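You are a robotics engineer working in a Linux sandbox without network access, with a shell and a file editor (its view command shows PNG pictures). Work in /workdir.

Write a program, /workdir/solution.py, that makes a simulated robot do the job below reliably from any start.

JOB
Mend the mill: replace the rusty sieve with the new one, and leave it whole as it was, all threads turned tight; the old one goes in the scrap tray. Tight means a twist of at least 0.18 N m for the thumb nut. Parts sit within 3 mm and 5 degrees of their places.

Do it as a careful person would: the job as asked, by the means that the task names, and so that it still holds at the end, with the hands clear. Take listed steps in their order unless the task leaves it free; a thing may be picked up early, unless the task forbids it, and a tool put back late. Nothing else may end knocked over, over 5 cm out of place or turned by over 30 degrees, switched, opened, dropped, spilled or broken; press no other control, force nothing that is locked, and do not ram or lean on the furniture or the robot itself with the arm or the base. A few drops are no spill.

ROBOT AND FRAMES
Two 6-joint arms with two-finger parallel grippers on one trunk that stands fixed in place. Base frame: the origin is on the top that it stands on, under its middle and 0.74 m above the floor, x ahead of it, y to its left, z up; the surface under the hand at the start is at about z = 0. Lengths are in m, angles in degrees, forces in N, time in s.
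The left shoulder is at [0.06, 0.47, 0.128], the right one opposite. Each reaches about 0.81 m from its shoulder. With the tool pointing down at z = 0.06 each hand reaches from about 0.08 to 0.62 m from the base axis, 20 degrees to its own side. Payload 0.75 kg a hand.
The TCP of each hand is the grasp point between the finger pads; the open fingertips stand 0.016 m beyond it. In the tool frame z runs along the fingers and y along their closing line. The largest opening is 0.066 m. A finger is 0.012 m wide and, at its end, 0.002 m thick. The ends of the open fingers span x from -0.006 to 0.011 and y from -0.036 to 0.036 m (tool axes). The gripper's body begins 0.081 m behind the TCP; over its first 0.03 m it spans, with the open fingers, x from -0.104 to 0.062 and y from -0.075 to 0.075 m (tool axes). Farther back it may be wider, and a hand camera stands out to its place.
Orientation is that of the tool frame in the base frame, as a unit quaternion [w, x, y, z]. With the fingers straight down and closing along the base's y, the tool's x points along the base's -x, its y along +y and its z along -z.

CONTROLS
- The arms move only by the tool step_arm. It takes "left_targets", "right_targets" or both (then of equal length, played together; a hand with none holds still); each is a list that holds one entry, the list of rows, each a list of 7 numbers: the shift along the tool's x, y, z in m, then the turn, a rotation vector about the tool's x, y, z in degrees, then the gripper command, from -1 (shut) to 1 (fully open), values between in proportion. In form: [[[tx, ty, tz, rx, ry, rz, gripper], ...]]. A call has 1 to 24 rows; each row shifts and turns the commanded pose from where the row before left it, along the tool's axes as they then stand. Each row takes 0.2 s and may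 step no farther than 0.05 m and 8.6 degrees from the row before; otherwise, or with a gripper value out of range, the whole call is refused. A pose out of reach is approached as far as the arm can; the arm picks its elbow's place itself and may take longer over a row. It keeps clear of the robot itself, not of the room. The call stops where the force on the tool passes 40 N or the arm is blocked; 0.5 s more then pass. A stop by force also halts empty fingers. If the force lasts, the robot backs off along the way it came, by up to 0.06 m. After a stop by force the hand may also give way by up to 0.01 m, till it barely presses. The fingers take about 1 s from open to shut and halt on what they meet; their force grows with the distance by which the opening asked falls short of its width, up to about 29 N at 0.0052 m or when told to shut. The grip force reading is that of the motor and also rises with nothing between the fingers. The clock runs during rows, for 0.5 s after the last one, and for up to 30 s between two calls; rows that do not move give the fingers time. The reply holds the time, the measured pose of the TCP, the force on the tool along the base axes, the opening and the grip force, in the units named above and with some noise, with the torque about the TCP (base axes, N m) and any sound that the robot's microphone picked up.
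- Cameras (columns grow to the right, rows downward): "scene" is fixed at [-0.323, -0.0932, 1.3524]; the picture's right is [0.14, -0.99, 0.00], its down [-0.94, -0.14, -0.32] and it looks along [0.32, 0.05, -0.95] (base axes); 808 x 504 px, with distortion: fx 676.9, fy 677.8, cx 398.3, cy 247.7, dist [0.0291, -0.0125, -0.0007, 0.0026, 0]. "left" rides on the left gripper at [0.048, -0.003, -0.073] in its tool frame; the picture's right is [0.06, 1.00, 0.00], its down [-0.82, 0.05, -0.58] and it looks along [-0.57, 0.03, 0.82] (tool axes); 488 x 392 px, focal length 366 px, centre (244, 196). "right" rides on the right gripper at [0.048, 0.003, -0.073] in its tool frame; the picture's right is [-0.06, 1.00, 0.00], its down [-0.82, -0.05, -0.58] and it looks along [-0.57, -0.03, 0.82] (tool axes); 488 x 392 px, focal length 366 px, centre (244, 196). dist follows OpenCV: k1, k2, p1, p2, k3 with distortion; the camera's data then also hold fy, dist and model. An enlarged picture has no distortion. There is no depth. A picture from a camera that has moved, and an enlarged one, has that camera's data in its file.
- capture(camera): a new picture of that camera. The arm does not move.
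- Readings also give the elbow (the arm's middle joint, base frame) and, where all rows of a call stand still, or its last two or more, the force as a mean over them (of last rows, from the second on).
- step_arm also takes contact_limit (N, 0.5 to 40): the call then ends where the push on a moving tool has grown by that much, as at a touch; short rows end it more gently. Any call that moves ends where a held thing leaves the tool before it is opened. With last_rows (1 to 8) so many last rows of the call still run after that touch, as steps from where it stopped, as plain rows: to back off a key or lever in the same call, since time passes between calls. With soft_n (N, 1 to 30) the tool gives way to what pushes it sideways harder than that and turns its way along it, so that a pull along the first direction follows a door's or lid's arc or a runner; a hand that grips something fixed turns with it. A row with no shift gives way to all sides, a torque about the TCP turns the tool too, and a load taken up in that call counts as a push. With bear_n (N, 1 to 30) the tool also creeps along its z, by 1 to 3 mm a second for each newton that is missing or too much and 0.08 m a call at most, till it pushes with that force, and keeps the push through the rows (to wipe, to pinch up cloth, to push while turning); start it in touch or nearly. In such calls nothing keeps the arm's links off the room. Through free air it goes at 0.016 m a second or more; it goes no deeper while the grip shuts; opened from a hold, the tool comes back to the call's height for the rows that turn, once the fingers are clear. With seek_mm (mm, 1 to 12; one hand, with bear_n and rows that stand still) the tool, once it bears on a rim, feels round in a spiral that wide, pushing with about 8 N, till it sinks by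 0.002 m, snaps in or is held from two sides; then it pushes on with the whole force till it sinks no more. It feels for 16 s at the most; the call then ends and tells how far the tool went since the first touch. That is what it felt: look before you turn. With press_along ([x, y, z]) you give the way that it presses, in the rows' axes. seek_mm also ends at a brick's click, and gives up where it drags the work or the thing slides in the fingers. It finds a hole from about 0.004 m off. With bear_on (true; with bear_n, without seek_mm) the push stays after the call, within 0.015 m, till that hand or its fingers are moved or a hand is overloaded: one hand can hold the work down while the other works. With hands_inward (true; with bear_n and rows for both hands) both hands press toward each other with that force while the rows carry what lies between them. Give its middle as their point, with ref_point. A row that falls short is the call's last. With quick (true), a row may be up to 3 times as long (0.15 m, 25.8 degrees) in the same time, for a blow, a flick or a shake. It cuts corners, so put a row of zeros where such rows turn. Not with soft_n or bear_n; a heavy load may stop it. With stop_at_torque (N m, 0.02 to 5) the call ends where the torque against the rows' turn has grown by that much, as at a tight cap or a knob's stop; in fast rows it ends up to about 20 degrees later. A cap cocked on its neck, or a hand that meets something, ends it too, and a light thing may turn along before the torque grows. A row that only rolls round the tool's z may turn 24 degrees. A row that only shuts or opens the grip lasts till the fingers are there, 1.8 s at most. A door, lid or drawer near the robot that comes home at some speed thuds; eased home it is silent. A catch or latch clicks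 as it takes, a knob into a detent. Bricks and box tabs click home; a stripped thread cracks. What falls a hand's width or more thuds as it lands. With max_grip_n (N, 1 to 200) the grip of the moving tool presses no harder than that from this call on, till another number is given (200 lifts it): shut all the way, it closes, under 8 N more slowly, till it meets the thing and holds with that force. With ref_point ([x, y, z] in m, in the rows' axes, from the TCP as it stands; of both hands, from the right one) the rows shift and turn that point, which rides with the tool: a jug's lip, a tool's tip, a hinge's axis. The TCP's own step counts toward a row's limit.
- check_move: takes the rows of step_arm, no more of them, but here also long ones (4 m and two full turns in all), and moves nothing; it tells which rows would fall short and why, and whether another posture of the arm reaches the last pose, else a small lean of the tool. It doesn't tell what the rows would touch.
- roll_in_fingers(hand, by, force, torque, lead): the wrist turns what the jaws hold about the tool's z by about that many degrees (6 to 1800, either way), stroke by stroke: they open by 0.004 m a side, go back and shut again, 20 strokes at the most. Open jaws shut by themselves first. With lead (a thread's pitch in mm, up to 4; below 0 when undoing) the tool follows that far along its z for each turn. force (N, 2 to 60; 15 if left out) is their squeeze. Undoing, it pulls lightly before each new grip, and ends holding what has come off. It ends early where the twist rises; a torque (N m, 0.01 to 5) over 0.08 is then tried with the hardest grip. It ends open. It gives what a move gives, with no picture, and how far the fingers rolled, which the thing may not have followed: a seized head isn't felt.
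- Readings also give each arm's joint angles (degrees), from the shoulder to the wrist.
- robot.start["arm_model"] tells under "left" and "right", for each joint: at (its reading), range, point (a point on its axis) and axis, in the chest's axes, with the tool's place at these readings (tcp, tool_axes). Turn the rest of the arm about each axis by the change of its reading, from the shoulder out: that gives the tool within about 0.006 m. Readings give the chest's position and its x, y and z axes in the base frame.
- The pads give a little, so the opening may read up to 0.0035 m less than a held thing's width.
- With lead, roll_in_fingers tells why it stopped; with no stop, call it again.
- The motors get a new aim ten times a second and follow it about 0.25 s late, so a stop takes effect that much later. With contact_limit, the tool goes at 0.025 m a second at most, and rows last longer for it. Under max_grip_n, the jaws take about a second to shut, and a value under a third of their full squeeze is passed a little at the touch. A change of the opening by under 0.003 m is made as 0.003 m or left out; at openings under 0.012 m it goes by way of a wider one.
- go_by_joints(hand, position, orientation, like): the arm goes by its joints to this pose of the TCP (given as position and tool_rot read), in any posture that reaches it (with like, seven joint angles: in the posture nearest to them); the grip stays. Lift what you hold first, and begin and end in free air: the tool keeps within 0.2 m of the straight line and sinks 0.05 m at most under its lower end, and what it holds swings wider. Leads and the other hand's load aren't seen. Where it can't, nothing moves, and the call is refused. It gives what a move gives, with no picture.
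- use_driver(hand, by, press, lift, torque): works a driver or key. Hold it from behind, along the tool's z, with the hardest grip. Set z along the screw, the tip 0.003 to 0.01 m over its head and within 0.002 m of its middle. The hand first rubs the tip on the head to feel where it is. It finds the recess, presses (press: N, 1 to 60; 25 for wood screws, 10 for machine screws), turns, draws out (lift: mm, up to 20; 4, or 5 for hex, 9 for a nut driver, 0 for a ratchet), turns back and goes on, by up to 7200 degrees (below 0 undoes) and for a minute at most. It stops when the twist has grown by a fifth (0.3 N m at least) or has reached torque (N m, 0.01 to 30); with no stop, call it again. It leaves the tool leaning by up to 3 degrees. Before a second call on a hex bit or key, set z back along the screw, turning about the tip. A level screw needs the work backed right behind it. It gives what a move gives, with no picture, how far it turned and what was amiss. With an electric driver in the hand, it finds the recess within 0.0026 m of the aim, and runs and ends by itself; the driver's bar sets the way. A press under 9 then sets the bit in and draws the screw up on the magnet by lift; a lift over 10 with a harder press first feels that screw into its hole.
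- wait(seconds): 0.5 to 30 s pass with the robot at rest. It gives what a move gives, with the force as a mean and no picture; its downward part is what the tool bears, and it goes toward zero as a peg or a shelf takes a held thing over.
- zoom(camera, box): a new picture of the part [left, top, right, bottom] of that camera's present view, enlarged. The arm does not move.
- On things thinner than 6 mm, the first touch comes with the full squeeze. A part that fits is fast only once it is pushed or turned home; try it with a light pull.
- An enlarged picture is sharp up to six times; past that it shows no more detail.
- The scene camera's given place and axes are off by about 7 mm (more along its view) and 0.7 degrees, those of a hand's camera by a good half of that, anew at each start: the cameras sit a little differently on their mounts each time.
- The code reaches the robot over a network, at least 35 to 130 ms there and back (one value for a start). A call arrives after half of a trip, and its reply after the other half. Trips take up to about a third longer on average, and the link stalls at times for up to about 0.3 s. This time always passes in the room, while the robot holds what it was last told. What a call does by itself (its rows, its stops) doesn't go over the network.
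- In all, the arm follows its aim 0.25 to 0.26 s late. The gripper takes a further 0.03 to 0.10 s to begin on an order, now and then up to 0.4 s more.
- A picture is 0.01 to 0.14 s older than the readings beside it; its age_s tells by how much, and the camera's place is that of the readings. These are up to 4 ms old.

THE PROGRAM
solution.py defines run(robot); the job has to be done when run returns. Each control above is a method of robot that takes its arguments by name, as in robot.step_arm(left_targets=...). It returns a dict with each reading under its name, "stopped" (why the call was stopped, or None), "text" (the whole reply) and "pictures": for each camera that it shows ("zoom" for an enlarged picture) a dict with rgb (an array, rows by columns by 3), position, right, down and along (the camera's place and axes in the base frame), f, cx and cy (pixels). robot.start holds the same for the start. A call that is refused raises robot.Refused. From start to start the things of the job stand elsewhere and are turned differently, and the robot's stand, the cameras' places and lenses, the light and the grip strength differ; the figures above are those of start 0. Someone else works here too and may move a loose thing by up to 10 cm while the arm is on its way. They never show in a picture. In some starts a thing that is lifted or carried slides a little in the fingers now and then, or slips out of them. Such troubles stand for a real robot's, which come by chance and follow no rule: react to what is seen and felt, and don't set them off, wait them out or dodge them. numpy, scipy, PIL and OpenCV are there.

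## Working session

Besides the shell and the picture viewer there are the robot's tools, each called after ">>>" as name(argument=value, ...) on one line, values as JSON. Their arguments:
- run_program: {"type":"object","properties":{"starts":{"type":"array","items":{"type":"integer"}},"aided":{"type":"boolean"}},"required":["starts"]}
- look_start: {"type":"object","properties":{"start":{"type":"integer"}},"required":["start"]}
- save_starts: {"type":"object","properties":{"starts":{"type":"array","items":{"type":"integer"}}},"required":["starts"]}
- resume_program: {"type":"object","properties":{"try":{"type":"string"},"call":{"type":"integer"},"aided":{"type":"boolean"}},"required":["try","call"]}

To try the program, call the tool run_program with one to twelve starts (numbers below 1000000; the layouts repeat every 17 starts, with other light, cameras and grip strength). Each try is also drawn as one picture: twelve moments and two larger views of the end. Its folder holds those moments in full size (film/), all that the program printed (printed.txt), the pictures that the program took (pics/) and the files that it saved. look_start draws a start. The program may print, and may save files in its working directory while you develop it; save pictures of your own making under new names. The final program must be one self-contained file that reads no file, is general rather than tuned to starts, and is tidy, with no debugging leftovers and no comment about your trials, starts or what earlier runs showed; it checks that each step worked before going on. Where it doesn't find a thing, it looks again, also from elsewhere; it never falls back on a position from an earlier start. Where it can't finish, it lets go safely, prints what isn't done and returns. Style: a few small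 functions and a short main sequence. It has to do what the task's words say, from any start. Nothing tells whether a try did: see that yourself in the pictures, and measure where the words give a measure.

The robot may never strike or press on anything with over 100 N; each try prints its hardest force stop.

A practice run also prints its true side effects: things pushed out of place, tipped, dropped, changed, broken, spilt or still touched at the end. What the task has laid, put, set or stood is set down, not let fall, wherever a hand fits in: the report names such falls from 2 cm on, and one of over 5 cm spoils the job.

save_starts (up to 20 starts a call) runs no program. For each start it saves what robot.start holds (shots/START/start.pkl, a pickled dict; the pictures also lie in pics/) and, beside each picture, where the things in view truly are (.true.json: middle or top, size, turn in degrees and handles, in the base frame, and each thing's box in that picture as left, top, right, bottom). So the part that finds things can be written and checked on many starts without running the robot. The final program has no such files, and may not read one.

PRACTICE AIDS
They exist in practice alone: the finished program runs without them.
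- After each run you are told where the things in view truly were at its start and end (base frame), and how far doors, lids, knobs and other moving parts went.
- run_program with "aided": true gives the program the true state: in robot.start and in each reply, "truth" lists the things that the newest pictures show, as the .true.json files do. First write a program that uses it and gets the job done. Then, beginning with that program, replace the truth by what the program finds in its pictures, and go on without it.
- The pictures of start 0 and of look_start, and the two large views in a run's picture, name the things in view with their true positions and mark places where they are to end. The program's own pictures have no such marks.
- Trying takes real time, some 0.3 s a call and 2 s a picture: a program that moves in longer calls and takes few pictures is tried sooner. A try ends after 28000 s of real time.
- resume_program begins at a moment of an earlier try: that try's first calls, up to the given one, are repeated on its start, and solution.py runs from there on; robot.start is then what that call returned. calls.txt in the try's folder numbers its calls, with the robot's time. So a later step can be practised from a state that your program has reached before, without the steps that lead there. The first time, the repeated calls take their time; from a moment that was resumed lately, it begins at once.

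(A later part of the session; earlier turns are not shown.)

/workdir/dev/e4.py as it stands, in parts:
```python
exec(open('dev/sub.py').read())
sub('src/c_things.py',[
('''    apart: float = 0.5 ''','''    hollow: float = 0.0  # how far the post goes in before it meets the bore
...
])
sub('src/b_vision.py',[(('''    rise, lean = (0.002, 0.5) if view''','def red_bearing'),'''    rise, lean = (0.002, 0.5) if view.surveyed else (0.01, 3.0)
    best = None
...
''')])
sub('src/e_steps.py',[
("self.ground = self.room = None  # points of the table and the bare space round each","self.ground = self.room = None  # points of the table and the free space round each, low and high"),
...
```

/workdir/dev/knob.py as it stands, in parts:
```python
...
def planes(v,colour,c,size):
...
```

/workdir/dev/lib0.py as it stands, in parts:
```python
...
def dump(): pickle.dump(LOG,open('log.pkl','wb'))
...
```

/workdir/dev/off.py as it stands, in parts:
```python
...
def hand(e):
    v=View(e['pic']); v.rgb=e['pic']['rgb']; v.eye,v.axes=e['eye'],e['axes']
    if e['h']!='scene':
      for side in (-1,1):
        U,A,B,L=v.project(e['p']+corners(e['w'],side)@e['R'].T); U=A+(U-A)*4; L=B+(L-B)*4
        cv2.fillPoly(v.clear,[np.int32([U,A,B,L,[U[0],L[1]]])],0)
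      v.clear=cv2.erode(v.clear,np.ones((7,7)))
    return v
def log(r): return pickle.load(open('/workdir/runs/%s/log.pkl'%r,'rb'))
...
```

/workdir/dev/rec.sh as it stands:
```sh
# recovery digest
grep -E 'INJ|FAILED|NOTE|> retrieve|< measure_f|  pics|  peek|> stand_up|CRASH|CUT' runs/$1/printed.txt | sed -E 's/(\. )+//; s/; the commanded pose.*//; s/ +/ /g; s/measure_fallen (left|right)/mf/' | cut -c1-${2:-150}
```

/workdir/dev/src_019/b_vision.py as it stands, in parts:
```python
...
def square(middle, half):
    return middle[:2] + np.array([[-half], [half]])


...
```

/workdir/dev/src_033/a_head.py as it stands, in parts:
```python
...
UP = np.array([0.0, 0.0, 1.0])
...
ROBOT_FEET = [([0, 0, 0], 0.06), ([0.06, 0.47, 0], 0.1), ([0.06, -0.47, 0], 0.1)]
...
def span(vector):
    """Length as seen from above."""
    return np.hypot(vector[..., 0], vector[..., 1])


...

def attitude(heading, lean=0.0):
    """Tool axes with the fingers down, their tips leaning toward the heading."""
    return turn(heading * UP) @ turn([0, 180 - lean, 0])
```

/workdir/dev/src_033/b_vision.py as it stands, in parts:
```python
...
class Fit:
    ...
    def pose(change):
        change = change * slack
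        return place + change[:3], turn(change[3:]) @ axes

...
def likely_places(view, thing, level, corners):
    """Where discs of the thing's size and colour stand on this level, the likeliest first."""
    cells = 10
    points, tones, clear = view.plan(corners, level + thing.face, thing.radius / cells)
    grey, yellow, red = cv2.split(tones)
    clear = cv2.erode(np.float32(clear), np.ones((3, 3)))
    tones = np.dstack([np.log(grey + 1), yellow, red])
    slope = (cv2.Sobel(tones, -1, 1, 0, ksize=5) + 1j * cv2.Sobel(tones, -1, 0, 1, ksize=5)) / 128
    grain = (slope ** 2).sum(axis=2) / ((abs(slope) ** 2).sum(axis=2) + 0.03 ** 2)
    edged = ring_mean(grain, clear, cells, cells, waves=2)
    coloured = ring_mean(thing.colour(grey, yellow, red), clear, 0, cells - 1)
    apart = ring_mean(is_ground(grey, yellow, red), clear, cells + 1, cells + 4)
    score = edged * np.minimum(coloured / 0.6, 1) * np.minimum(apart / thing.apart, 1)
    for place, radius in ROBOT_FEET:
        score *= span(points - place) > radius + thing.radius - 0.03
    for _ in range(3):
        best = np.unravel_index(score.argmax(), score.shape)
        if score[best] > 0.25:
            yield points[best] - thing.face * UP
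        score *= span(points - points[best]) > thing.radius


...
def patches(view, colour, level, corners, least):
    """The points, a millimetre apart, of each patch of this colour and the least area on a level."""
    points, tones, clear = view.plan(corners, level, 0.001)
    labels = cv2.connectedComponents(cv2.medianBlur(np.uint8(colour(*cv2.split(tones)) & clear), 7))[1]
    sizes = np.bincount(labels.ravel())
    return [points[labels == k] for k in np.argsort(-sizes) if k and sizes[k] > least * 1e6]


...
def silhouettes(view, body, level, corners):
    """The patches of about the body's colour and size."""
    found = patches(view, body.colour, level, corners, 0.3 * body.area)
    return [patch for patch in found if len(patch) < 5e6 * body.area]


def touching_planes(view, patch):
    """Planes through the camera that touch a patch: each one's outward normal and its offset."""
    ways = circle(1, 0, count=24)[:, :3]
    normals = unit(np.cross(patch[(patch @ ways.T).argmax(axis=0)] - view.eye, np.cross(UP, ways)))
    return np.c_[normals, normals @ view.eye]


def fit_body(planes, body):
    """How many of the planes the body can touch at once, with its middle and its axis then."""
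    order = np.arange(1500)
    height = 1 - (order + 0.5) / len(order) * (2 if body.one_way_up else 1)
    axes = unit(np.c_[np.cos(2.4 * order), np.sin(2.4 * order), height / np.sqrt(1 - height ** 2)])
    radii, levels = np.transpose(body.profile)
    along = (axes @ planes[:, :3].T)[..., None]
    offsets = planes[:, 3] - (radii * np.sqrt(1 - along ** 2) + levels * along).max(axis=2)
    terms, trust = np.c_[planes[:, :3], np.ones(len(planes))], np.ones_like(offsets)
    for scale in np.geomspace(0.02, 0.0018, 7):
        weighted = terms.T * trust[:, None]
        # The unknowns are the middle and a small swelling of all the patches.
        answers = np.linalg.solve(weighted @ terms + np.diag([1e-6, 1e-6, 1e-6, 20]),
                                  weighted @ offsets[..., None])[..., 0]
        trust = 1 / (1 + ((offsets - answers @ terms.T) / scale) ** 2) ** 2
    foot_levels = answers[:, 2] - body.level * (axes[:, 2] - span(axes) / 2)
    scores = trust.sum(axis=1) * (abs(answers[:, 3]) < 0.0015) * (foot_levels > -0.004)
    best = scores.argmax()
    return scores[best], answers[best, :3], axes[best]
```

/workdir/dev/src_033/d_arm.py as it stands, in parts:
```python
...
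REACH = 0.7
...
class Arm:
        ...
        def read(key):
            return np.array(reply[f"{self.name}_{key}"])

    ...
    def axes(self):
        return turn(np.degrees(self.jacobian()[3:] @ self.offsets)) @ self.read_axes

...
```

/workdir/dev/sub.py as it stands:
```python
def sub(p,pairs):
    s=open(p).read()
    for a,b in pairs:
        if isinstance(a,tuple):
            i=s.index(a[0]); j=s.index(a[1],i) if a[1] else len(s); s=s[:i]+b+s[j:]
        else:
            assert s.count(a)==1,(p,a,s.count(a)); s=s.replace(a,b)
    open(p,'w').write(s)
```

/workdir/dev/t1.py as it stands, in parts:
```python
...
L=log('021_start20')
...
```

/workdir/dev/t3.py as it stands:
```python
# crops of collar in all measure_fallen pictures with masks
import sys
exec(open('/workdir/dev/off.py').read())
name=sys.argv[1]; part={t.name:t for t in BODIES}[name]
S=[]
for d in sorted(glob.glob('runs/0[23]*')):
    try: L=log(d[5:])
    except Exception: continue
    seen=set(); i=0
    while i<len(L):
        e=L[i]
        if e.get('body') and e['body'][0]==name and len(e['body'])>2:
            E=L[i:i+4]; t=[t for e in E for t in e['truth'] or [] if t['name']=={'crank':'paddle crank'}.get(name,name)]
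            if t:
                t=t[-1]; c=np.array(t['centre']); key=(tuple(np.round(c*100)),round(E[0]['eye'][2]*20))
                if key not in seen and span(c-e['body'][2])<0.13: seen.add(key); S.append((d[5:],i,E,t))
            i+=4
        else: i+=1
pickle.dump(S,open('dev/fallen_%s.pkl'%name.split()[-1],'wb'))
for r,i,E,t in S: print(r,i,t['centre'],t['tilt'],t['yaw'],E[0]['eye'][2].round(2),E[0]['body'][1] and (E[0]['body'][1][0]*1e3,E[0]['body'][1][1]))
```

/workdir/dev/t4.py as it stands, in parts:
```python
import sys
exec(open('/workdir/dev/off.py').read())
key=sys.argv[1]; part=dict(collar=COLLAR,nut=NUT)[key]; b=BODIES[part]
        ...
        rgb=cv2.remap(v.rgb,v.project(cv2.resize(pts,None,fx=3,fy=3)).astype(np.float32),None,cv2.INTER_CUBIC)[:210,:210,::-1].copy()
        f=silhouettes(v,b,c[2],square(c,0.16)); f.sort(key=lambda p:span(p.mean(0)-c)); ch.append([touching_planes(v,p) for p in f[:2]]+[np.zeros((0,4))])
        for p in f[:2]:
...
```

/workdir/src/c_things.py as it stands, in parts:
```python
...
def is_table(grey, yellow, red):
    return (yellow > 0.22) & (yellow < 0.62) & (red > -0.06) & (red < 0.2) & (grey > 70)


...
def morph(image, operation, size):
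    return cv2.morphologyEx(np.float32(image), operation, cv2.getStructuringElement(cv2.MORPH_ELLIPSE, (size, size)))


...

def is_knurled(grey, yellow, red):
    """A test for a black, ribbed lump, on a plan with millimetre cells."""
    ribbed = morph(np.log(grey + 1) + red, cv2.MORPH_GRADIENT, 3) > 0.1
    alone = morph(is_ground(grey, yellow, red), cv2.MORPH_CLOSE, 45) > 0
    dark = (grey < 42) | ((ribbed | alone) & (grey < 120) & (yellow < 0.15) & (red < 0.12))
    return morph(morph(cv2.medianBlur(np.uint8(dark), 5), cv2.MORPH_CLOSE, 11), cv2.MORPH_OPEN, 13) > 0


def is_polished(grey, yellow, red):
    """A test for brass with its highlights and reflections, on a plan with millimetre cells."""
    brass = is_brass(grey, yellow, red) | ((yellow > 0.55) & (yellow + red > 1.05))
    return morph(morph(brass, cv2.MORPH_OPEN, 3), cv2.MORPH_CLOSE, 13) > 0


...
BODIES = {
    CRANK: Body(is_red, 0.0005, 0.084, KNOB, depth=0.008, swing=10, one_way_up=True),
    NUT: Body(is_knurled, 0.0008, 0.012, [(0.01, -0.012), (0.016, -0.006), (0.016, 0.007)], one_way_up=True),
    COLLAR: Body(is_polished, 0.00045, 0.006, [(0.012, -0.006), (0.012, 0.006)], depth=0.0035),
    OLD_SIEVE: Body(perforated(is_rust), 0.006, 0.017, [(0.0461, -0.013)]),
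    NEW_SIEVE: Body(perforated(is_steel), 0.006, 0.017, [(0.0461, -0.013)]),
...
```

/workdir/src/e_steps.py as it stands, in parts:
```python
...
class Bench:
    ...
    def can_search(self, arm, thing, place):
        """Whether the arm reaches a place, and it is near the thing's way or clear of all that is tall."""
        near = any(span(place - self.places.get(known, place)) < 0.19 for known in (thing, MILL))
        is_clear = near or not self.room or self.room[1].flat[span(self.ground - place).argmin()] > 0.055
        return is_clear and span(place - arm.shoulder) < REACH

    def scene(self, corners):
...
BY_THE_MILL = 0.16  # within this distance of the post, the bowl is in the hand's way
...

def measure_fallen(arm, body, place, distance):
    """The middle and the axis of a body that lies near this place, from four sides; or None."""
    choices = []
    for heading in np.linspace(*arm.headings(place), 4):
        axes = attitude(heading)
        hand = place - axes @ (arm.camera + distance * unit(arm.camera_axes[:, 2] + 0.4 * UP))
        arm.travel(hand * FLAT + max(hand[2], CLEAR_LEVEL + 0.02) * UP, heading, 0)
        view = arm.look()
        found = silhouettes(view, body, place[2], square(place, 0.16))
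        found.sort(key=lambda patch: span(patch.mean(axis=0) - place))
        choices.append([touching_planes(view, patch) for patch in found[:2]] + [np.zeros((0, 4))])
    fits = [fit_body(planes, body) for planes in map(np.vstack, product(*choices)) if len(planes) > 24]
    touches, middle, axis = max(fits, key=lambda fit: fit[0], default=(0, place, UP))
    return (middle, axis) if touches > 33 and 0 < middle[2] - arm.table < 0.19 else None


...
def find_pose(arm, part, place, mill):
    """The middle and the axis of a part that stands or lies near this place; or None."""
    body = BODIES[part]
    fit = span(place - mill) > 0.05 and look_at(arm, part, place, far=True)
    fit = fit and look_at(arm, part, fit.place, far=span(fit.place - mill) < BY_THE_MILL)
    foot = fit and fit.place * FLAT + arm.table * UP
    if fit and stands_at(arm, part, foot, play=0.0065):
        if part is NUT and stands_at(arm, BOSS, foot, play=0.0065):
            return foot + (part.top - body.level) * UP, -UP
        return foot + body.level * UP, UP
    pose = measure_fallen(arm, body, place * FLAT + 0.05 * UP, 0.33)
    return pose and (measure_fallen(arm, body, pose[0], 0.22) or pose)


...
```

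```bash
cd /workdir; for s in 12 14 2 3 10; do echo == $s; sh dev/rec.sh 035_start$s 140 | grep -v " pics " | head -24; done
```

```text
== 12
 265.9 #259 INJECTED DROP thumb nut 0.150
 269.4 #261 FAILED the thumb nut slipped from the fingers
 272.4 #263 > retrieve thumb nut
 328.3 #315 < mf thumb nut [ 10.6 -37.7 50. ] 0.33 = [-34.8 -10.9 38.9] [-978.8 -106.3 -175.3]
 335.9 #327 < mf thumb nut [-34.8 -10.9 38.9] 0.22 = [-34.7 -20.6 12.2] [-980. 159.1 -119.3]
 335.9 #327 > stand_up left thumb nut [-34.7 -20.6 12.2] [-980. 159.1 -119.3]
 365.8 #364 FAILED the fingers missed the thumb nut
 370.7 #366 > retrieve thumb nut
 565.8 #558 < mf thumb nut [265.5 -86.6 50. ] 0.33 = [317.4 35.5 185.4] [-683.2 -721.3 114. ]
 574.5 #569 > stand_up left thumb nut [317.4 35.5 185.4] [-683.2 -721.3 114. ]
 593.2 #586 FAILED the fingers missed the thumb nut
 597.5 #588 > retrieve thumb nut
 639.3 #630 < mf thumb nut [27.2 22.2 50. ] 0.33 = [-27. -12.1 66.1] [898.6 190.5 395.3]
 646.8 #642 < mf thumb nut [-27. -12.1 66.1] 0.22 = [-28.7 -9.1 71.5] [ 965.8 -144.5 -215.3]
 646.8 #642 > stand_up left thumb nut [-28.7 -9.1 71.5] [ 965.8 -144.5 -215.3]
 680.5 #679 FAILED the fingers missed the thumb nut
 685.5 #681 > retrieve thumb nut
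 864.3 #849 < mf thumb nut [264.5 -86.1 50. ] 0.33 = [314.8 33.9 184. ] [562.4 221.5 796.7]
 891.6 #878 INJECTED DROP brass collar 0.048
 894.9 #880 FAILED the brass collar slipped from the fingers
 897.8 #882 > retrieve thumb nut
1027.6 #1000 < mf thumb nut [ -5.1 -29.9 50. ] 0.33 = [-31.6 -15.7 44.9] [-975. -26.1 -220.7]
1035.2 #1012 < mf thumb nut [-31.6 -15.7 44.9] 0.22 = [-30.9 -19.5 32.5] [-944.3 313.2 100.7]
1035.2 #1012 > stand_up left thumb nut [-30.9 -19.5 32.5] [-944.3 313.2 100.7]
== 14
 241.7 #223 INJECTED DROP thumb nut 0.061
 245.5 #225 FAILED the thumb nut slipped from the fingers
 248.7 #227 > retrieve thumb nut
 266.3 #241 < mf thumb nut [ 199.1 -107.4 50. ] 0.33 = [ 236.6 -129.2 45.5] [-748.5 -572.8 334. ]
 375.1 #337 > retrieve thumb nut
 394.6 #352 < mf thumb nut [ 199.1 -107.4 50. ] 0.33 = [ 239. -128.6 38.7] [205.4 974.2 -94. ]
 407.9 #361 < mf thumb nut [ 239. -128.6 38.7] 0.22 = [ 239.9 -130.4 44.3] [299.8 555.8 775.3]
 407.9 #361 > stand_up right thumb nut [ 239.9 -130.4 44.3] [299.8 555.8 775.3]
 453.4 #398 > retrieve thumb nut
 469.8 #414 > stand_up right thumb nut [ 308.3 -475.1 7.1] [ -0. -0. -1000.]
 514.7 #452 > retrieve thumb nut
 725.6 #629 FAILED the thumb nut was not found
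 729.9 #631 > retrieve thumb nut
 814.5 #698 < mf thumb nut [ 391.2 -343.1 50. ] 0.33 = [ 436.4 -374. 28.6] [-501.6 99.7 -859.3]
 829.0 #707 > stand_up right thumb nut [ 436.4 -374. 28.6] [-501.6 99.7 -859.3]
 864.6 #734 NOTE ['stopped in row 2 (right hand): the force on the tool passed its limit at 40 N (the readings are from after the stop)
 869.9 #739 > retrieve thumb nut
1025.6 #874 FAILED the thumb nut was not found
1029.8 #876 > retrieve thumb nut
1216.0 #1036 FAILED the thumb nut was not found
1220.3 #1038 > retrieve thumb nut
1398.0 #1195 FAILED the thumb nut was not found
1398.0 #1195 CUT SHORT
== 2
 256.9 #245 INJECTED DROP thumb nut 0.065
 260.8 #247 FAILED the thumb nut slipped from the fingers
 263.2 #249 > retrieve thumb nut
 277.1 #263 < mf thumb nut [204.4 49.8 50. ] 0.33 = [187.9 79.3 49.8] [-568.9 -475.1 -671.3]
 289.1 #272 < mf thumb nut [187.9 79.3 49.8] 0.22 = [186.9 79.9 54.9] [537.2 403.5 740.7]
 382.3 #359 > retrieve thumb nut
 399.0 #376 < mf thumb nut [204.4 49.8 50. ] 0.33 = [208.6 91.1 51. ] [ 97.7 992.8 70. ]
 411.0 #385 < mf thumb nut [208.6 91.1 51. ] 0.22 = [206.1 88.2 52.1] [-913.1 -391.9 -112.7]
 411.0 #385 > stand_up left thumb nut [206.1 88.2 52.1] [-913.1 -391.9 -112.7]
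 452.9 #421 > retrieve thumb nut
 505.9 #469 < mf thumb nut [43.7 27. 50. ] 0.33 = [35.6 23.8 45.5] [-206.5 -838.3 504.7]
 516.2 #481 < mf thumb nut [35.6 23.8 45.5] 0.22 = [-11.3 -19.2 32.2] [ 937.9 -327.7 -114. ]
 516.2 #481 > stand_up left thumb nut [-11.3 -19.2 32.2] [ 937.9 -327.7 -114. ]
 548.0 #518 FAILED the fingers missed the thumb nut
 553.0 #520 > retrieve thumb nut
 730.0 #684 FAILED the thumb nut was not found
 734.1 #686 > retrieve thumb nut
 914.4 #850 FAILED the thumb nut was not found
 918.5 #852 > retrieve thumb nut
 999.5 #923 < mf thumb nut [ 38.8 -17.7 50. ] 0.33 = [25.2 25.7 47.2] [-581.7 796. 167.3]
1009.1 #935 < mf thumb nut [25.2 25.7 47.2] 0.22 = [-12.5 -23.4 26. ] [976. 149.8 158. ]
1009.1 #935 > stand_up left thumb nut [-12.5 -23.4 26. ] [976. 149.8 158. ]
1044.5 #972 FAILED the fingers missed the thumb nut
1052.9 #977 > retrieve thumb nut
== 3
 293.0 #268 INJECTED DROP thumb nut 0.026
 296.7 #270 FAILED the thumb nut slipped from the fingers
 298.9 #271 > retrieve thumb nut
 710.7 #647 INJECTED DROP thumb nut 0.135
 716.0 #649 FAILED the thumb nut slipped from the fingers
 719.6 #650 > retrieve thumb nut
 999.6 #885 > retrieve thumb nut
1132.1 #996 FAILED the thumb nut was not found
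1135.6 #997 > retrieve thumb nut
1193.8 #1047 < mf thumb nut [38.1 11.4 50. ] 0.33 = [24. 23.5 56.5] [638.5 695.9 328.7]
1203.3 #1058 < mf thumb nut [24. 23.5 56.5] 0.22 = [-13. 63.2 180.6] [ 74.7 -923.9 375.3]
1203.3 #1058 > stand_up left thumb nut [-13. 63.2 180.6] [ 74.7 -923.9 375.3]
1235.4 #1093 FAILED the fingers missed the thumb nut
1240.5 #1095 > retrieve thumb nut
1402.5 #1225 FAILED the thumb nut was not found
1406.0 #1226 > retrieve thumb nut
1566.4 #1367 FAILED the thumb nut was not found
1566.4 #1367 CUT SHORT
== 10
 261.3 #257 INJECTED DROP thumb nut 0.128
 264.6 #259 FAILED the thumb nut slipped from the fingers
 267.5 #261 > retrieve thumb nut
 436.8 #426 > retrieve thumb nut
 479.9 #464 < mf thumb nut [336.3 306.7 50. ] 0.33 = [349.6 311.5 16.7] [-458.2 697.2 551.3]
 492.9 #473 < mf thumb nut [349.6 311.5 16.7] 0.22 = [349.6 312.5 13.5] [ 57.4 864.5 499.3]
 492.9 #473 > stand_up left thumb nut [349.6 312.5 13.5] [ 57.4 864.5 499.3]
 510.6 #488 FAILED the thumb nut slipped from the fingers
 521.9 #496 > retrieve thumb nut
 604.9 #576 FAILED the thumb nut was not found
 608.8 #578 > retrieve thumb nut
 688.9 #657 FAILED the thumb nut was not found
 692.8 #659 > retrieve thumb nut
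 769.3 #739 < mf thumb nut [ -7.6 -29.6 50. ] 0.33 = [-40.9 -13. 37.2] [-937.8 -344.9 -39.3]
 776.8 #751 > stand_up left thumb nut [-40.9 -13. 37.2] [-937.8 -344.9 -39.3]
 806.7 #788 FAILED the fingers missed the thumb nut
 811.6 #790 > retrieve thumb nut
 918.3 #894 < mf thumb nut [ 247.9 -120.1 50. ] 0.33 = [ 331.1 -163.8 101.9] [377. 20. 926.]
 926.6 #908 < mf thumb nut [ 331.1 -163.8 101.9] 0.22 = [ 337.6 -178.9 83.5] [950. 306.1 -62. ]
 926.6 #908 > stand_up left thumb nut [ 337.6 -178.9 83.5] [950. 306.1 -62. ]
 952.6 #928 FAILED the thumb nut slipped from the fingers
 963.1 #936 > retrieve thumb nut
1001.5 #977 FAILED the mill was not found
1005.3 #979 > retrieve thumb nut
```

```bash
cd /workdir && sed -i "s#runs/0\[23\]\*#runs/035*#" dev/t3.py && cp dev/fallen_nut.pkl dev/fallen_nut_bowl.pkl && python3 dev/t3.py "thumb nut" >/dev/null && python3 dev/t4.py nut
```

```text
035_start12 72 [2, 1, 2, 1] (np.float64(23.0), array([ 62.63, 150.88,  18.06]), array([-0.67,  0.54, -0.51]), np.float64(121.0)) [ 69. 156.  15.] 90
035_start14 46 [2, 2, 1, 2] (np.float64(35.0), array([ 235.83, -128.92,   45.7 ]), array([-0.76, -0.65, -0.05]), np.float64(93.0)) [ 234. -132.   49.] 180
035_start14 50 [2, 2, 2, 1] (np.float64(28.0), array([ 228.39, -122.2 ,   53.85]), array([ 0.94, -0.16,  0.29]), np.float64(73.0)) [ 234. -132.   49.] 180
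035_start14 83 [2, 2, 2, 2] (np.float64(27.0), array([ 313.61, -471.06,   23.75]), array([-0.84,  0.5 , -0.23]), np.float64(103.0)) [ 312. -481.   15.] 90
035_start14 182 [1, 1, 2, 2] (np.float64(16.0), array([ 246.59, -372.83,  177.25]), array([ 0.76,  0.49, -0.43]), np.float64(115.0)) [ 304. -481.   15.] 90
035_start2 61 [1, 1, 1, 1] (np.float64(50.0), array([186.94,  78.26,  52.66]), array([-0.76, -0.65, -0.05]), np.float64(93.0)) [177.  75.  54.] 154
035_start2 65 [1, 1, 1, 1] (np.float64(48.0), array([186.71,  79.92,  55.43]), array([0.56, 0.31, 0.77]), np.float64(40.0)) [177.  75.  54.] 154
035_start2 80 [2, 1, 1, 1] (np.float64(39.0), array([208.34,  90.51,  51.53]), array([0.62, 0.79, 0.06]), np.float64(86.0)) [197.  80.  54.] 90
035_start2 84 [1, 1, 1, 1] (np.float64(47.0), array([206.33,  88.36,  52.34]), array([-0.91, -0.42,  0.01]), np.float64(90.0)) [197.  80.  54.] 90
035_start2 91 [1, 0, 1, 1] (np.float64(22.0), array([263.73, 264.09,  12.34]), array([-0.35, -0.94,  0.03]), np.float64(88.0)) [258. 253.  15.] 90
```

View /workdir/dev/m.png

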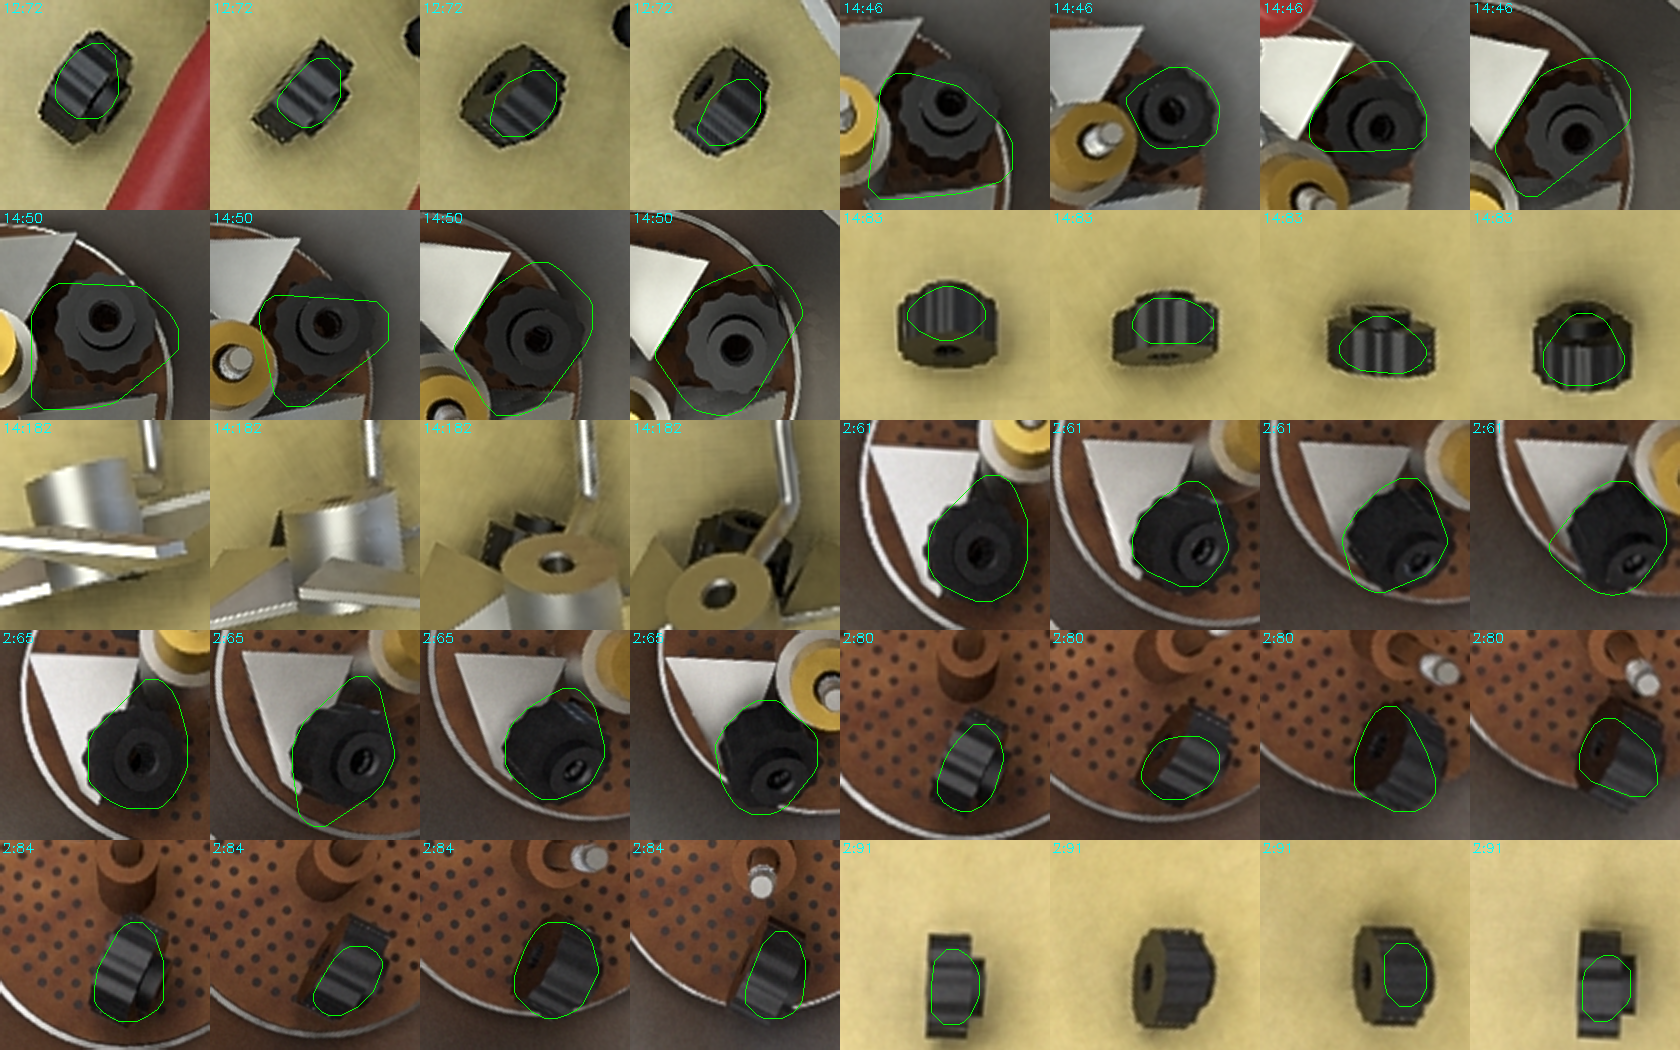

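```bash
cd /workdir && python3 - <<'E'
exec(open('dev/sub.py').read())
sub('src/c_things.py',[(('def is_knurled(','def is_polished('),'''def is_knurled(grey, yellow, red):
    """A test for a lump that is dark on the ground, or black and ribbed, on a plan with millimetre cells."""
    ground = morph(grey * is_table(grey, yellow, red), cv2.MORPH_CLOSE, 45)
    ribbed = morph(np.log(grey + 1) + red, cv2.MORPH_GRADIENT, 3) > 0.1
    black = (grey < 42) | (ribbed & (grey < 120) & (yellow < 0.15) & (red < 0.12))
    black = morph(morph(cv2.medianBlur(np.uint8(black), 5), cv2.MORPH_CLOSE, 11), cv2.MORPH_OPEN, 13)
    return (black > 0) | (morph((grey < 0.62 * ground) & (red < 0.2), cv2.MORPH_OPEN, 5) > 0)


''')])
import pickle
pickle.dump(pickle.load(open('dev/fallen_nut.pkl','rb'))+pickle.load(open('dev/fallen_nut_bowl.pkl','rb'))[1:-2],open('dev/fallen_nut.pkl','wb'))
E
python3 dev/t4.py nut
```

```text
035_start12 72 [2, 1, 2, 1] (np.float64(82.0), array([ 62.81, 152.26,  18.64]), array([-0.76, -0.65, -0.05]), np.float64(93.0)) [ 69. 156.  15.] 90
035_start14 46 [2, 1, 2, 2] (np.float64(35.0), array([ 235.83, -128.92,   45.7 ]), array([-0.76, -0.65, -0.05]), np.float64(93.0)) [ 234. -132.   49.] 180
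035_start14 50 [2, 1, 2, 1] (np.float64(28.0), array([ 228.39, -122.2 ,   53.85]), array([ 0.94, -0.16,  0.29]), np.float64(73.0)) [ 234. -132.   49.] 180
035_start14 83 [2, 2, 2, 2] (np.float64(75.0), array([ 313.32, -473.38,   21.17]), array([-0.04,  1.  ,  0.04]), np.float64(88.0)) [ 312. -481.   15.] 90
035_start14 182 [1, 1, 2, 2] (np.float64(18.0), array([ 307.26, -373.43,   46.7 ]), array([0.9 , 0.07, 0.42]), np.float64(65.0)) [ 304. -481.   15.] 90
035_start2 61 [1, 1, 1, 1] (np.float64(50.0), array([186.94,  78.26,  52.66]), array([-0.76, -0.65, -0.05]), np.float64(93.0)) [177.  75.  54.] 154
035_start2 65 [2, 1, 1, 1] (np.float64(48.0), array([186.71,  79.92,  55.43]), array([0.56, 0.31, 0.77]), np.float64(40.0)) [177.  75.  54.] 154
035_start2 80 [1, 1, 1, 1] (np.float64(39.0), array([208.34,  90.51,  51.53]), array([0.62, 0.79, 0.06]), np.float64(86.0)) [197.  80.  54.] 90
035_start2 84 [1, 1, 1, 1] (np.float64(47.0), array([206.33,  88.36,  52.34]), array([-0.91, -0.42,  0.01]), np.float64(90.0)) [197.  80.  54.] 90
035_start2 91 [1, 1, 1, 1] (np.float64(47.0), array([264.57, 264.21,  11.63]), array([-0.92,  0.08, -0.38]), np.float64(113.0)) [258. 253.  15.] 90
021_start20 59 [2, 1, 1, 2] (np.float64(51.0), array([170.98,  86.74,  51.07]), array([-0.12,  0.99,  0.09]), np.float64(85.0)) [172.  86.  54.] 90
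034_start14 46 [2, 2, 1, 2] (np.float64(55.0), array([ 250.06, -116.06,   43.54]), array([-0.41, -0.58,  0.71]), np.float64(45.0)) [ 247. -123.   49.] 180
034_start14 65 [2, 2, 2, 1] (np.float64(47.0), array([ 252.76, -120.33,   43.6 ]), array([ 0.8 , -0.19, -0.57]), np.float64(125.0)) [ 246. -124.   49.] 180
034_start8 46 [2, 1, 2, 2] (np.float64(41.0), array([223.99, -64.3 ,  56.2 ]), array([ 0.21, -0.65, -0.73]), np.float64(137.0)) [221. -65.  57.] 100
```

View /workdir/dev/m.png

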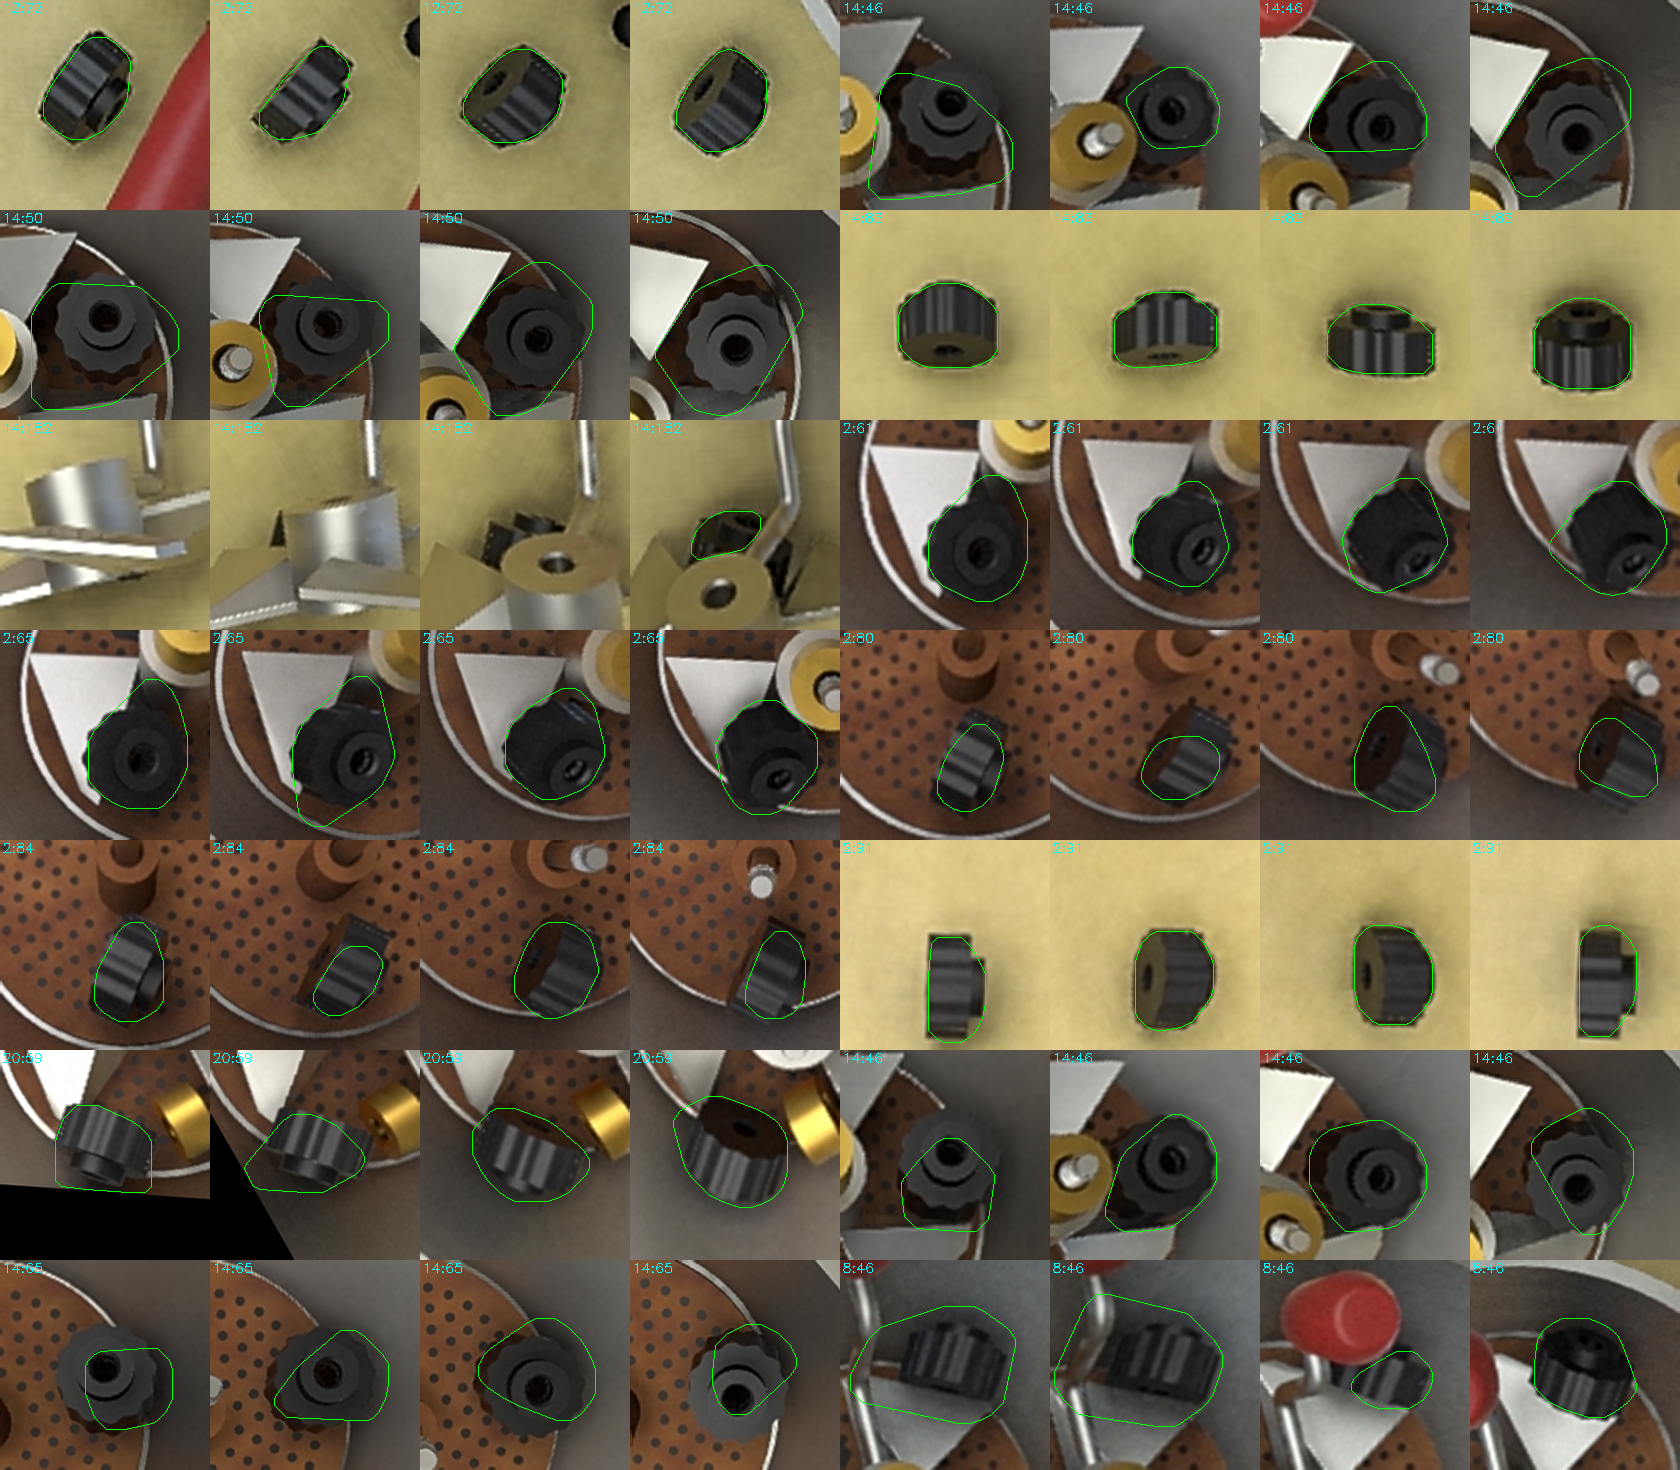

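```bash
cd /workdir && python3 - <<'E'
exec(open('dev/sub.py').read())
sub('src/b_vision.py',[('''    """Planes through the camera that touch a patch: each one's outward normal and its offset."""
''','''    """Planes through the camera that touch a patch: each one's normal, its part to the right, and its offset."""
'''),('np.c_[normals, normals @ view.eye]','np.c_[normals, normals @ view.axes[:, 0], normals @ view.eye]'),
('offsets = planes[:, 3] -','offsets = planes[:, 4] -'),
('np.c_[planes[:, :3], np.ones(len(planes))]','np.c_[planes[:, :4], np.ones(len(planes))]'),
("# The unknowns are the middle and a small swelling of all the patches.","# The unknowns are the middle, the camera's error sideways and a swelling of all the patches."),
('[1e-6, 1e-6, 1e-6, 20]','[1e-6, 1e-6, 1e-6, 2, 20]'),
('(abs(answers[:, 3]) < 0.0015)','(abs(answers[:, 3:]) < [0.005, 0.0015]).all(axis=1)'),
])
sub('src/e_steps.py',[('np.zeros((0, 4))','np.zeros((0, 5))')])
E
sed -i 's/zeros((0,4))/zeros((0,5))/' dev/t4.py dev/t1.py
cat > dev/t7.py <<'E'
import sys
exec(open('/workdir/dev/off.py').read())
from multiprocessing import Pool
cv2.setNumThreads(1)
TH={t.name:t for t in BODIES}
def do(d):
    try: L=log(d[5:])
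    except Exception: return []
    out=[]; seen=set(); i=0; last={}
    while i<len(L):
        e=L[i]
        if e.get('body') and len(e['body'])>2:
            name,_,place=e['body']; E=L[i:i+4]; t=[t for e in E for t in e['truth'] or [] if t['name']=={'crank':'paddle crank'}.get(name,name)]
            key=(name,tuple(np.round(place*30)),round(e['eye'][2]*15)); b=BODIES[TH[name]]
            if key not in seen:
                seen.add(key); ch=[]
                for e in E:
                    v=hand(e); f=silhouettes(v,b,place[2],square(place,0.16)); f.sort(key=lambda p:span(p.mean(0)-place)); ch.append([touching_planes(v,p) for p in f[:2]]+[np.zeros((0,5))])
                q=max([fit_body(p,b) for p in map(np.vstack,product(*ch)) if len(p)>24],key=lambda f:f[0],default=(0,place,UP))
                c=np.array(t[-1]['centre']) if t else np.full(3,9.); r,l=np.transpose(b.profile); low=q[1][2]+(l*q[2][2]-r*span(q[2])).min()
                ok=np.linalg.norm(c-q[1])<(0.075 if name=='crank' else 0.025)
                out.append((name,ok,span(c-place)<0.12,round(q[0]),round(low*1e3),round(np.degrees(np.arccos(q[2][2]))),t and t[-1]['tilt'],d[5:].replace('start','')+':%d'%i,np.int32(q[1]*1e3)))
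            i+=4
        else: i+=1
    return out
R=sum(Pool(4).map(do,sorted(glob.glob('runs/'+sys.argv[1]))),[])
for name in TH:
    print('==',name)
    print(' true :',' '.join('%d|%d|%d/%s'%r[3:7] for r in sorted(R,key=lambda r:r[3]) if r[0]==name and r[1]))
    print(' false:',' '.join('%d|%d|%s%s'%(r[3],r[4],r[7],r[8]) for r in sorted(R,key=lambda r:-r[3]) if r[0]==name and not r[1] and r[3]>30))
    print(' missed:',' '.join(r[7] for r in R if r[0]==name and not r[1] and r[2]))
E
nproc; time OMP_NUM_THREADS=1 OPENBLAS_NUM_THREADS=1 python3 dev/t7.py '03*'
```

```text
2
== crank
 true : 49|0|146/135 56|61|10/0 73|-3|148/135 73|1|141/135 75|-1|143/135 76|62|4/0 77|63|4/0 80|62|5/0 83|84|17/15 87|85|13/15
 false: 
 missed: 
== thumb nut
 true : 21|-17|129/90 27|-9|89/90 27|45|56/180 35|-1|93/90 35|0|143/90 37|34|158/180 40|41|40/100 40|2|94/90 47|27|41/180 50|39|41/154 52|35|96/90 53|39|74/90 54|27|53/180 54|33|132/154 71|3|97/90 71|-5|92/90 74|4|94/90 77|4|94/90 79|3|89/90 80|2|93/90 82|1|89/90
 false: 69|203|035_12:139[-89  56 220] 67|-5|035_12:81[-34 -20  12] 61|54|035_12:176[-28  -9  71] 58|48|035_12:172[-26 -11  65] 58|181|035_2:346[-16  67 197] 55|21|035_10:219[-41 -13  37] 49|-27|035_10:223[-40 -32  -9] 49|22|035_12:77[-34 -10  38] 48|164|035_3:251[-13  63 180] 45|216|035_12:127[-72  68 232] 42|67|035_10:266[ 337 -178   83] 42|130|035_12:225[343 -64 146] 41|16|035_2:105[-11 -19  32] 39|9|035_2:101[ -1 -23  24] 38|-31|035_10:73[ 140 -312  -14] 35|14|035_10:262[ 270 -264   29] 34|194|035_12:155[320  47 209] 33|79|035_3:124[10 34 95] 32|26|035_12:104[ -52 -363   41] 31|256|035_12:239[287  52 272]
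 missed: 035_14:347
== brass collar
 true : 26|29|88/0 30|-9|83/90 35|-4|24/0 36|42|74/90 51|33|16/0 69|42|87/90 71|39|84/90 74|38|84/90 76|40|15/180 78|-2|86/90 80|-2|86/90 82|39|3/180 91|2|1/0
 false: 
 missed: 
== rusty sieve
 true : 32|17|80/79 33|15|80/79 34|12|76/79 35|12|80/79 48|86|3/0 54|86|3/0 61|87|3/0 62|87|1/0 65|89|3/5 67|14|8/11 70|89|3/5 70|16|8/11
 false: 
 missed: 031_1:73 031_7:80
== new sieve
 true : 
 false: 
 missed: 
real	1m1.674s
user	1m25.194s
sys	0m3.183s
```

```bash
cd /workdir && python3 - <<'E'
exec(open('dev/sub.py').read())
sub('src/e_steps.py',[
('''        return is_clear and span(place - arm.shoulder) < REACH
''','''        return is_clear and span(place - arm.shoulder) < REACH and off_robot(place, 0.02)
'''),
('def measure_fallen(arm, body, place, distance):','def measure_fallen(arm, body, place, distance, least):'),
('''    return (middle, axis) if touches > 33 and 0 < middle[2] - arm.table < 0.19 else None
''','''    gap = middle[2] - arm.table + min(level * axis[2] - radius * span(axis) for radius, level in body.profile)
    if touches < least or not -0.015 < gap < 0.09 + body.level or not off_robot(middle, 0.02):
        return None
    return middle - (gap < 0.008) * gap * UP, axis
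'''),
('''0.05 * UP, 0.33)
    return pose and (measure_fallen(arm, body, pose[0], 0.22) or pose)
''','''0.05 * UP, 0.33, 30)
    return pose and measure_fallen(arm, body, pose[0], 0.22, 27 if span(pose[0] - mill) < BY_THE_MILL else 48)
'''),
])
sub('src/b_vision.py',[('''    for place, radius in ROBOT_FEET:
        score *= span(points - place) > radius + thing.radius - 0.03
''','''    score *= off_robot(points, thing.radius - 0.03)
''')])
sub('src/a_head.py',[('def attitude(','''def off_robot(points, margin):
    return np.all([span(points - place) > radius + margin for place, radius in ROBOT_FEET], axis=0)


def attitude(''')])
E
for s in 12 14 2 3 10; do ls runs/035_start$s/state* | sed 's/.*_//' | tr '\n' ' '; echo; done; grep "true \[" runs/035_start10/printed.txt | grep "thumb nut" | sed -n '/#2[6-9][0-9]/,$p' | sed 's/.*pic/pic/' | head -3
sh dev/build.sh "RESUME='/workdir/runs/035_start*/state_2*.pkl'; LASTSTEP=1; MAXTRIES=3"; grep -n "for _,step in STEPS\[k:\]" -A2 dev/harness.py
```

```text
0.pkl 1049.pkl 1151.pkl 1246.pkl 261.pkl 364.pkl 586.pkl 679.pkl 80.pkl 880.pkl 
0.pkl 1036.pkl 1195.pkl 225.pkl 53.pkl 629.pkl 874.pkl 
0.pkl 1140.pkl 1261.pkl 247.pkl 518.pkl 684.pkl 850.pkl 90.pkl 972.pkl 
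0.pkl 1093.pkl 1225.pkl 1367.pkl 270.pkl 392.pkl 445.pkl 649.pkl 78.pkl 996.pkl 
0.pkl 1019.pkl 259.pkl 488.pkl 576.pkl 657.pkl 78.pkl 788.pkl 928.pkl 977.pkl 
pic 59 true [-36 295   0] yaw 142.0 tilt 180
pic 64 true [-36 295   0] yaw 142.0 tilt 180
pic 65 true [-36 295   0] yaw 142.0 tilt 180
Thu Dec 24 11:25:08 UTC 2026
139:            for _,step in STEPS[k:]:
140-                if not any(attempt(bench,recover,step) for _ in range(8)): break
141-        else: _run(spy)
```

>>> resume_program(try="035_start12", call=261, aided=true)

```text
start 12: the program ran to its end; ended at 656 s after 335 calls; force stops 2, the hardest at 40 N; side effects: none; picture: runs/036_start12/film.png
truly, at the start (base frame, m): food mill bowl middle [0.159, 0.111, 0.046], turned -90.0 degrees; new sieve middle [0.116, -0.245, 0.012], turned -119.0 degrees; paddle crank middle [0.153, 0.049, 0.088], turned -110.0 degrees; thumb nut middle [0.16, 0.062, 0.091], turned -90.0 degrees; rusty sieve middle [0.16, 0.062, 0.048], turned -90.0 degrees; scrap top [0.326, -0.193, 0.004], turned -96.0 degrees; food mill leaflet middle [0.453, 0.179, 0.133], turned -87.0 degrees; scrap tray middle [0.326, -0.193, 0.011], turned -96.0 degrees; canning jar middle [0.54, 0.47, 0.059], turned -76.0 degrees
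truly, at the end (base frame, m): food mill bowl middle [0.164, 0.101, 0.046], turned -89.0 degrees; new sieve middle [0.116, -0.245, 0.012], turned -119.0 degrees; paddle crank middle [0.326, 0.49, 0.048], turned -14.0 degrees; brass collar middle [0.208, 0.263, 0.006], turned -77.0 degrees; thumb nut middle [0.245, 0.222, 0.01], turned 23.0 degrees; rusty sieve middle [0.166, 0.052, 0.048], turned -89.0 degrees; scrap top [0.326, -0.193, 0.004], turned -96.0 degrees; food mill leaflet middle [0.453, 0.179, 0.133], turned -87.0 degrees; scrap tray middle [0.326, -0.193, 0.011], turned -96.0 degrees; canning jar middle [0.54, 0.47, 0.059], turned -76.0 degrees; canning jar middle [0.51, 0.58, 0.059], turned -101.0 degrees
```

>>> resume_program(try="035_start10", call=259, aided=true)

```text
start 10: the program ran to its end; ended at 908 s after 614 calls; force stops 0; side effects: none; picture: runs/037_start10/film.png
truly, at the start (base frame, m): food mill bowl middle [0.163, 0.092, 0.046], turned -92.0 degrees; new sieve middle [0.005, -0.152, 0.012], turned -91.0 degrees; paddle crank middle [0.156, 0.03, 0.088], turned -112.0 degrees; thumb nut middle [0.163, 0.042, 0.091], turned -92.0 degrees; rusty sieve middle [0.163, 0.042, 0.048], turned -92.0 degrees; scrap top [0.21, -0.209, 0.004], turned -83.0 degrees; food mill leaflet middle [0.448, -0.065, 0.133], turned -97.0 degrees; scrap tray middle [0.21, -0.209, 0.011], turned -83.0 degrees
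truly, at the end (base frame, m): food mill bowl middle [0.164, 0.088, 0.046], turned -92.0 degrees; new sieve middle [0.005, -0.152, 0.012], turned -91.0 degrees; paddle crank middle [0.37, 0.266, 0.048], turned -58.0 degrees; brass collar middle [0.248, 0.244, 0.006], turned -72.0 degrees; rusty sieve middle [0.163, 0.039, 0.048], turned -92.0 degrees; scrap top [0.21, -0.209, 0.004], turned -83.0 degrees; food mill leaflet middle [0.448, -0.065, 0.133], turned -97.0 degrees; scrap tray middle [0.21, -0.209, 0.011], turned -83.0 degrees
```

>>> resume_program(try="035_start14", call=225, aided=true)

```text
start 14: the program ran to its end; ended at 619 s after 309 calls; force stops 0; side effects: none; picture: runs/038_start14/film.png
truly, at the start (base frame, m): food mill bowl middle [0.201, -0.067, 0.046], turned -99.0 degrees; new sieve middle [-0.006, -0.271, 0.012], turned -88.0 degrees; paddle crank middle [0.187, -0.127, 0.088], turned -119.0 degrees; thumb nut middle [0.195, -0.116, 0.091], turned -99.0 degrees; rusty sieve middle [0.195, -0.116, 0.048], turned -99.0 degrees; scrap top [0.225, -0.345, 0.004], turned -70.0 degrees; scrap tray middle [0.225, -0.345, 0.011], turned -70.0 degrees; canning jar middle [0.51, 0.48, 0.059], turned -101.0 degrees; canning jar middle [0.54, 0.37, 0.059], turned -76.0 degrees
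truly, at the end (base frame, m): food mill bowl middle [0.203, -0.066, 0.046], turned -97.0 degrees; new sieve middle [-0.006, -0.271, 0.012], turned -88.0 degrees; paddle crank middle [0.444, -0.382, 0.048], turned -7.0 degrees; brass collar middle [0.374, -0.278, 0.006], turned -127.0 degrees; thumb nut middle [0.311, -0.483, 0.01], turned -113.0 degrees; rusty sieve middle [0.198, -0.115, 0.048], turned -97.0 degrees; scrap top [0.225, -0.345, 0.004], turned -70.0 degrees; scrap tray middle [0.225, -0.345, 0.011], turned -70.0 degrees; canning jar middle [0.51, 0.48, 0.059], turned -101.0 degrees; canning jar middle [0.54, 0.37, 0.059], turned -76.0 degrees
```

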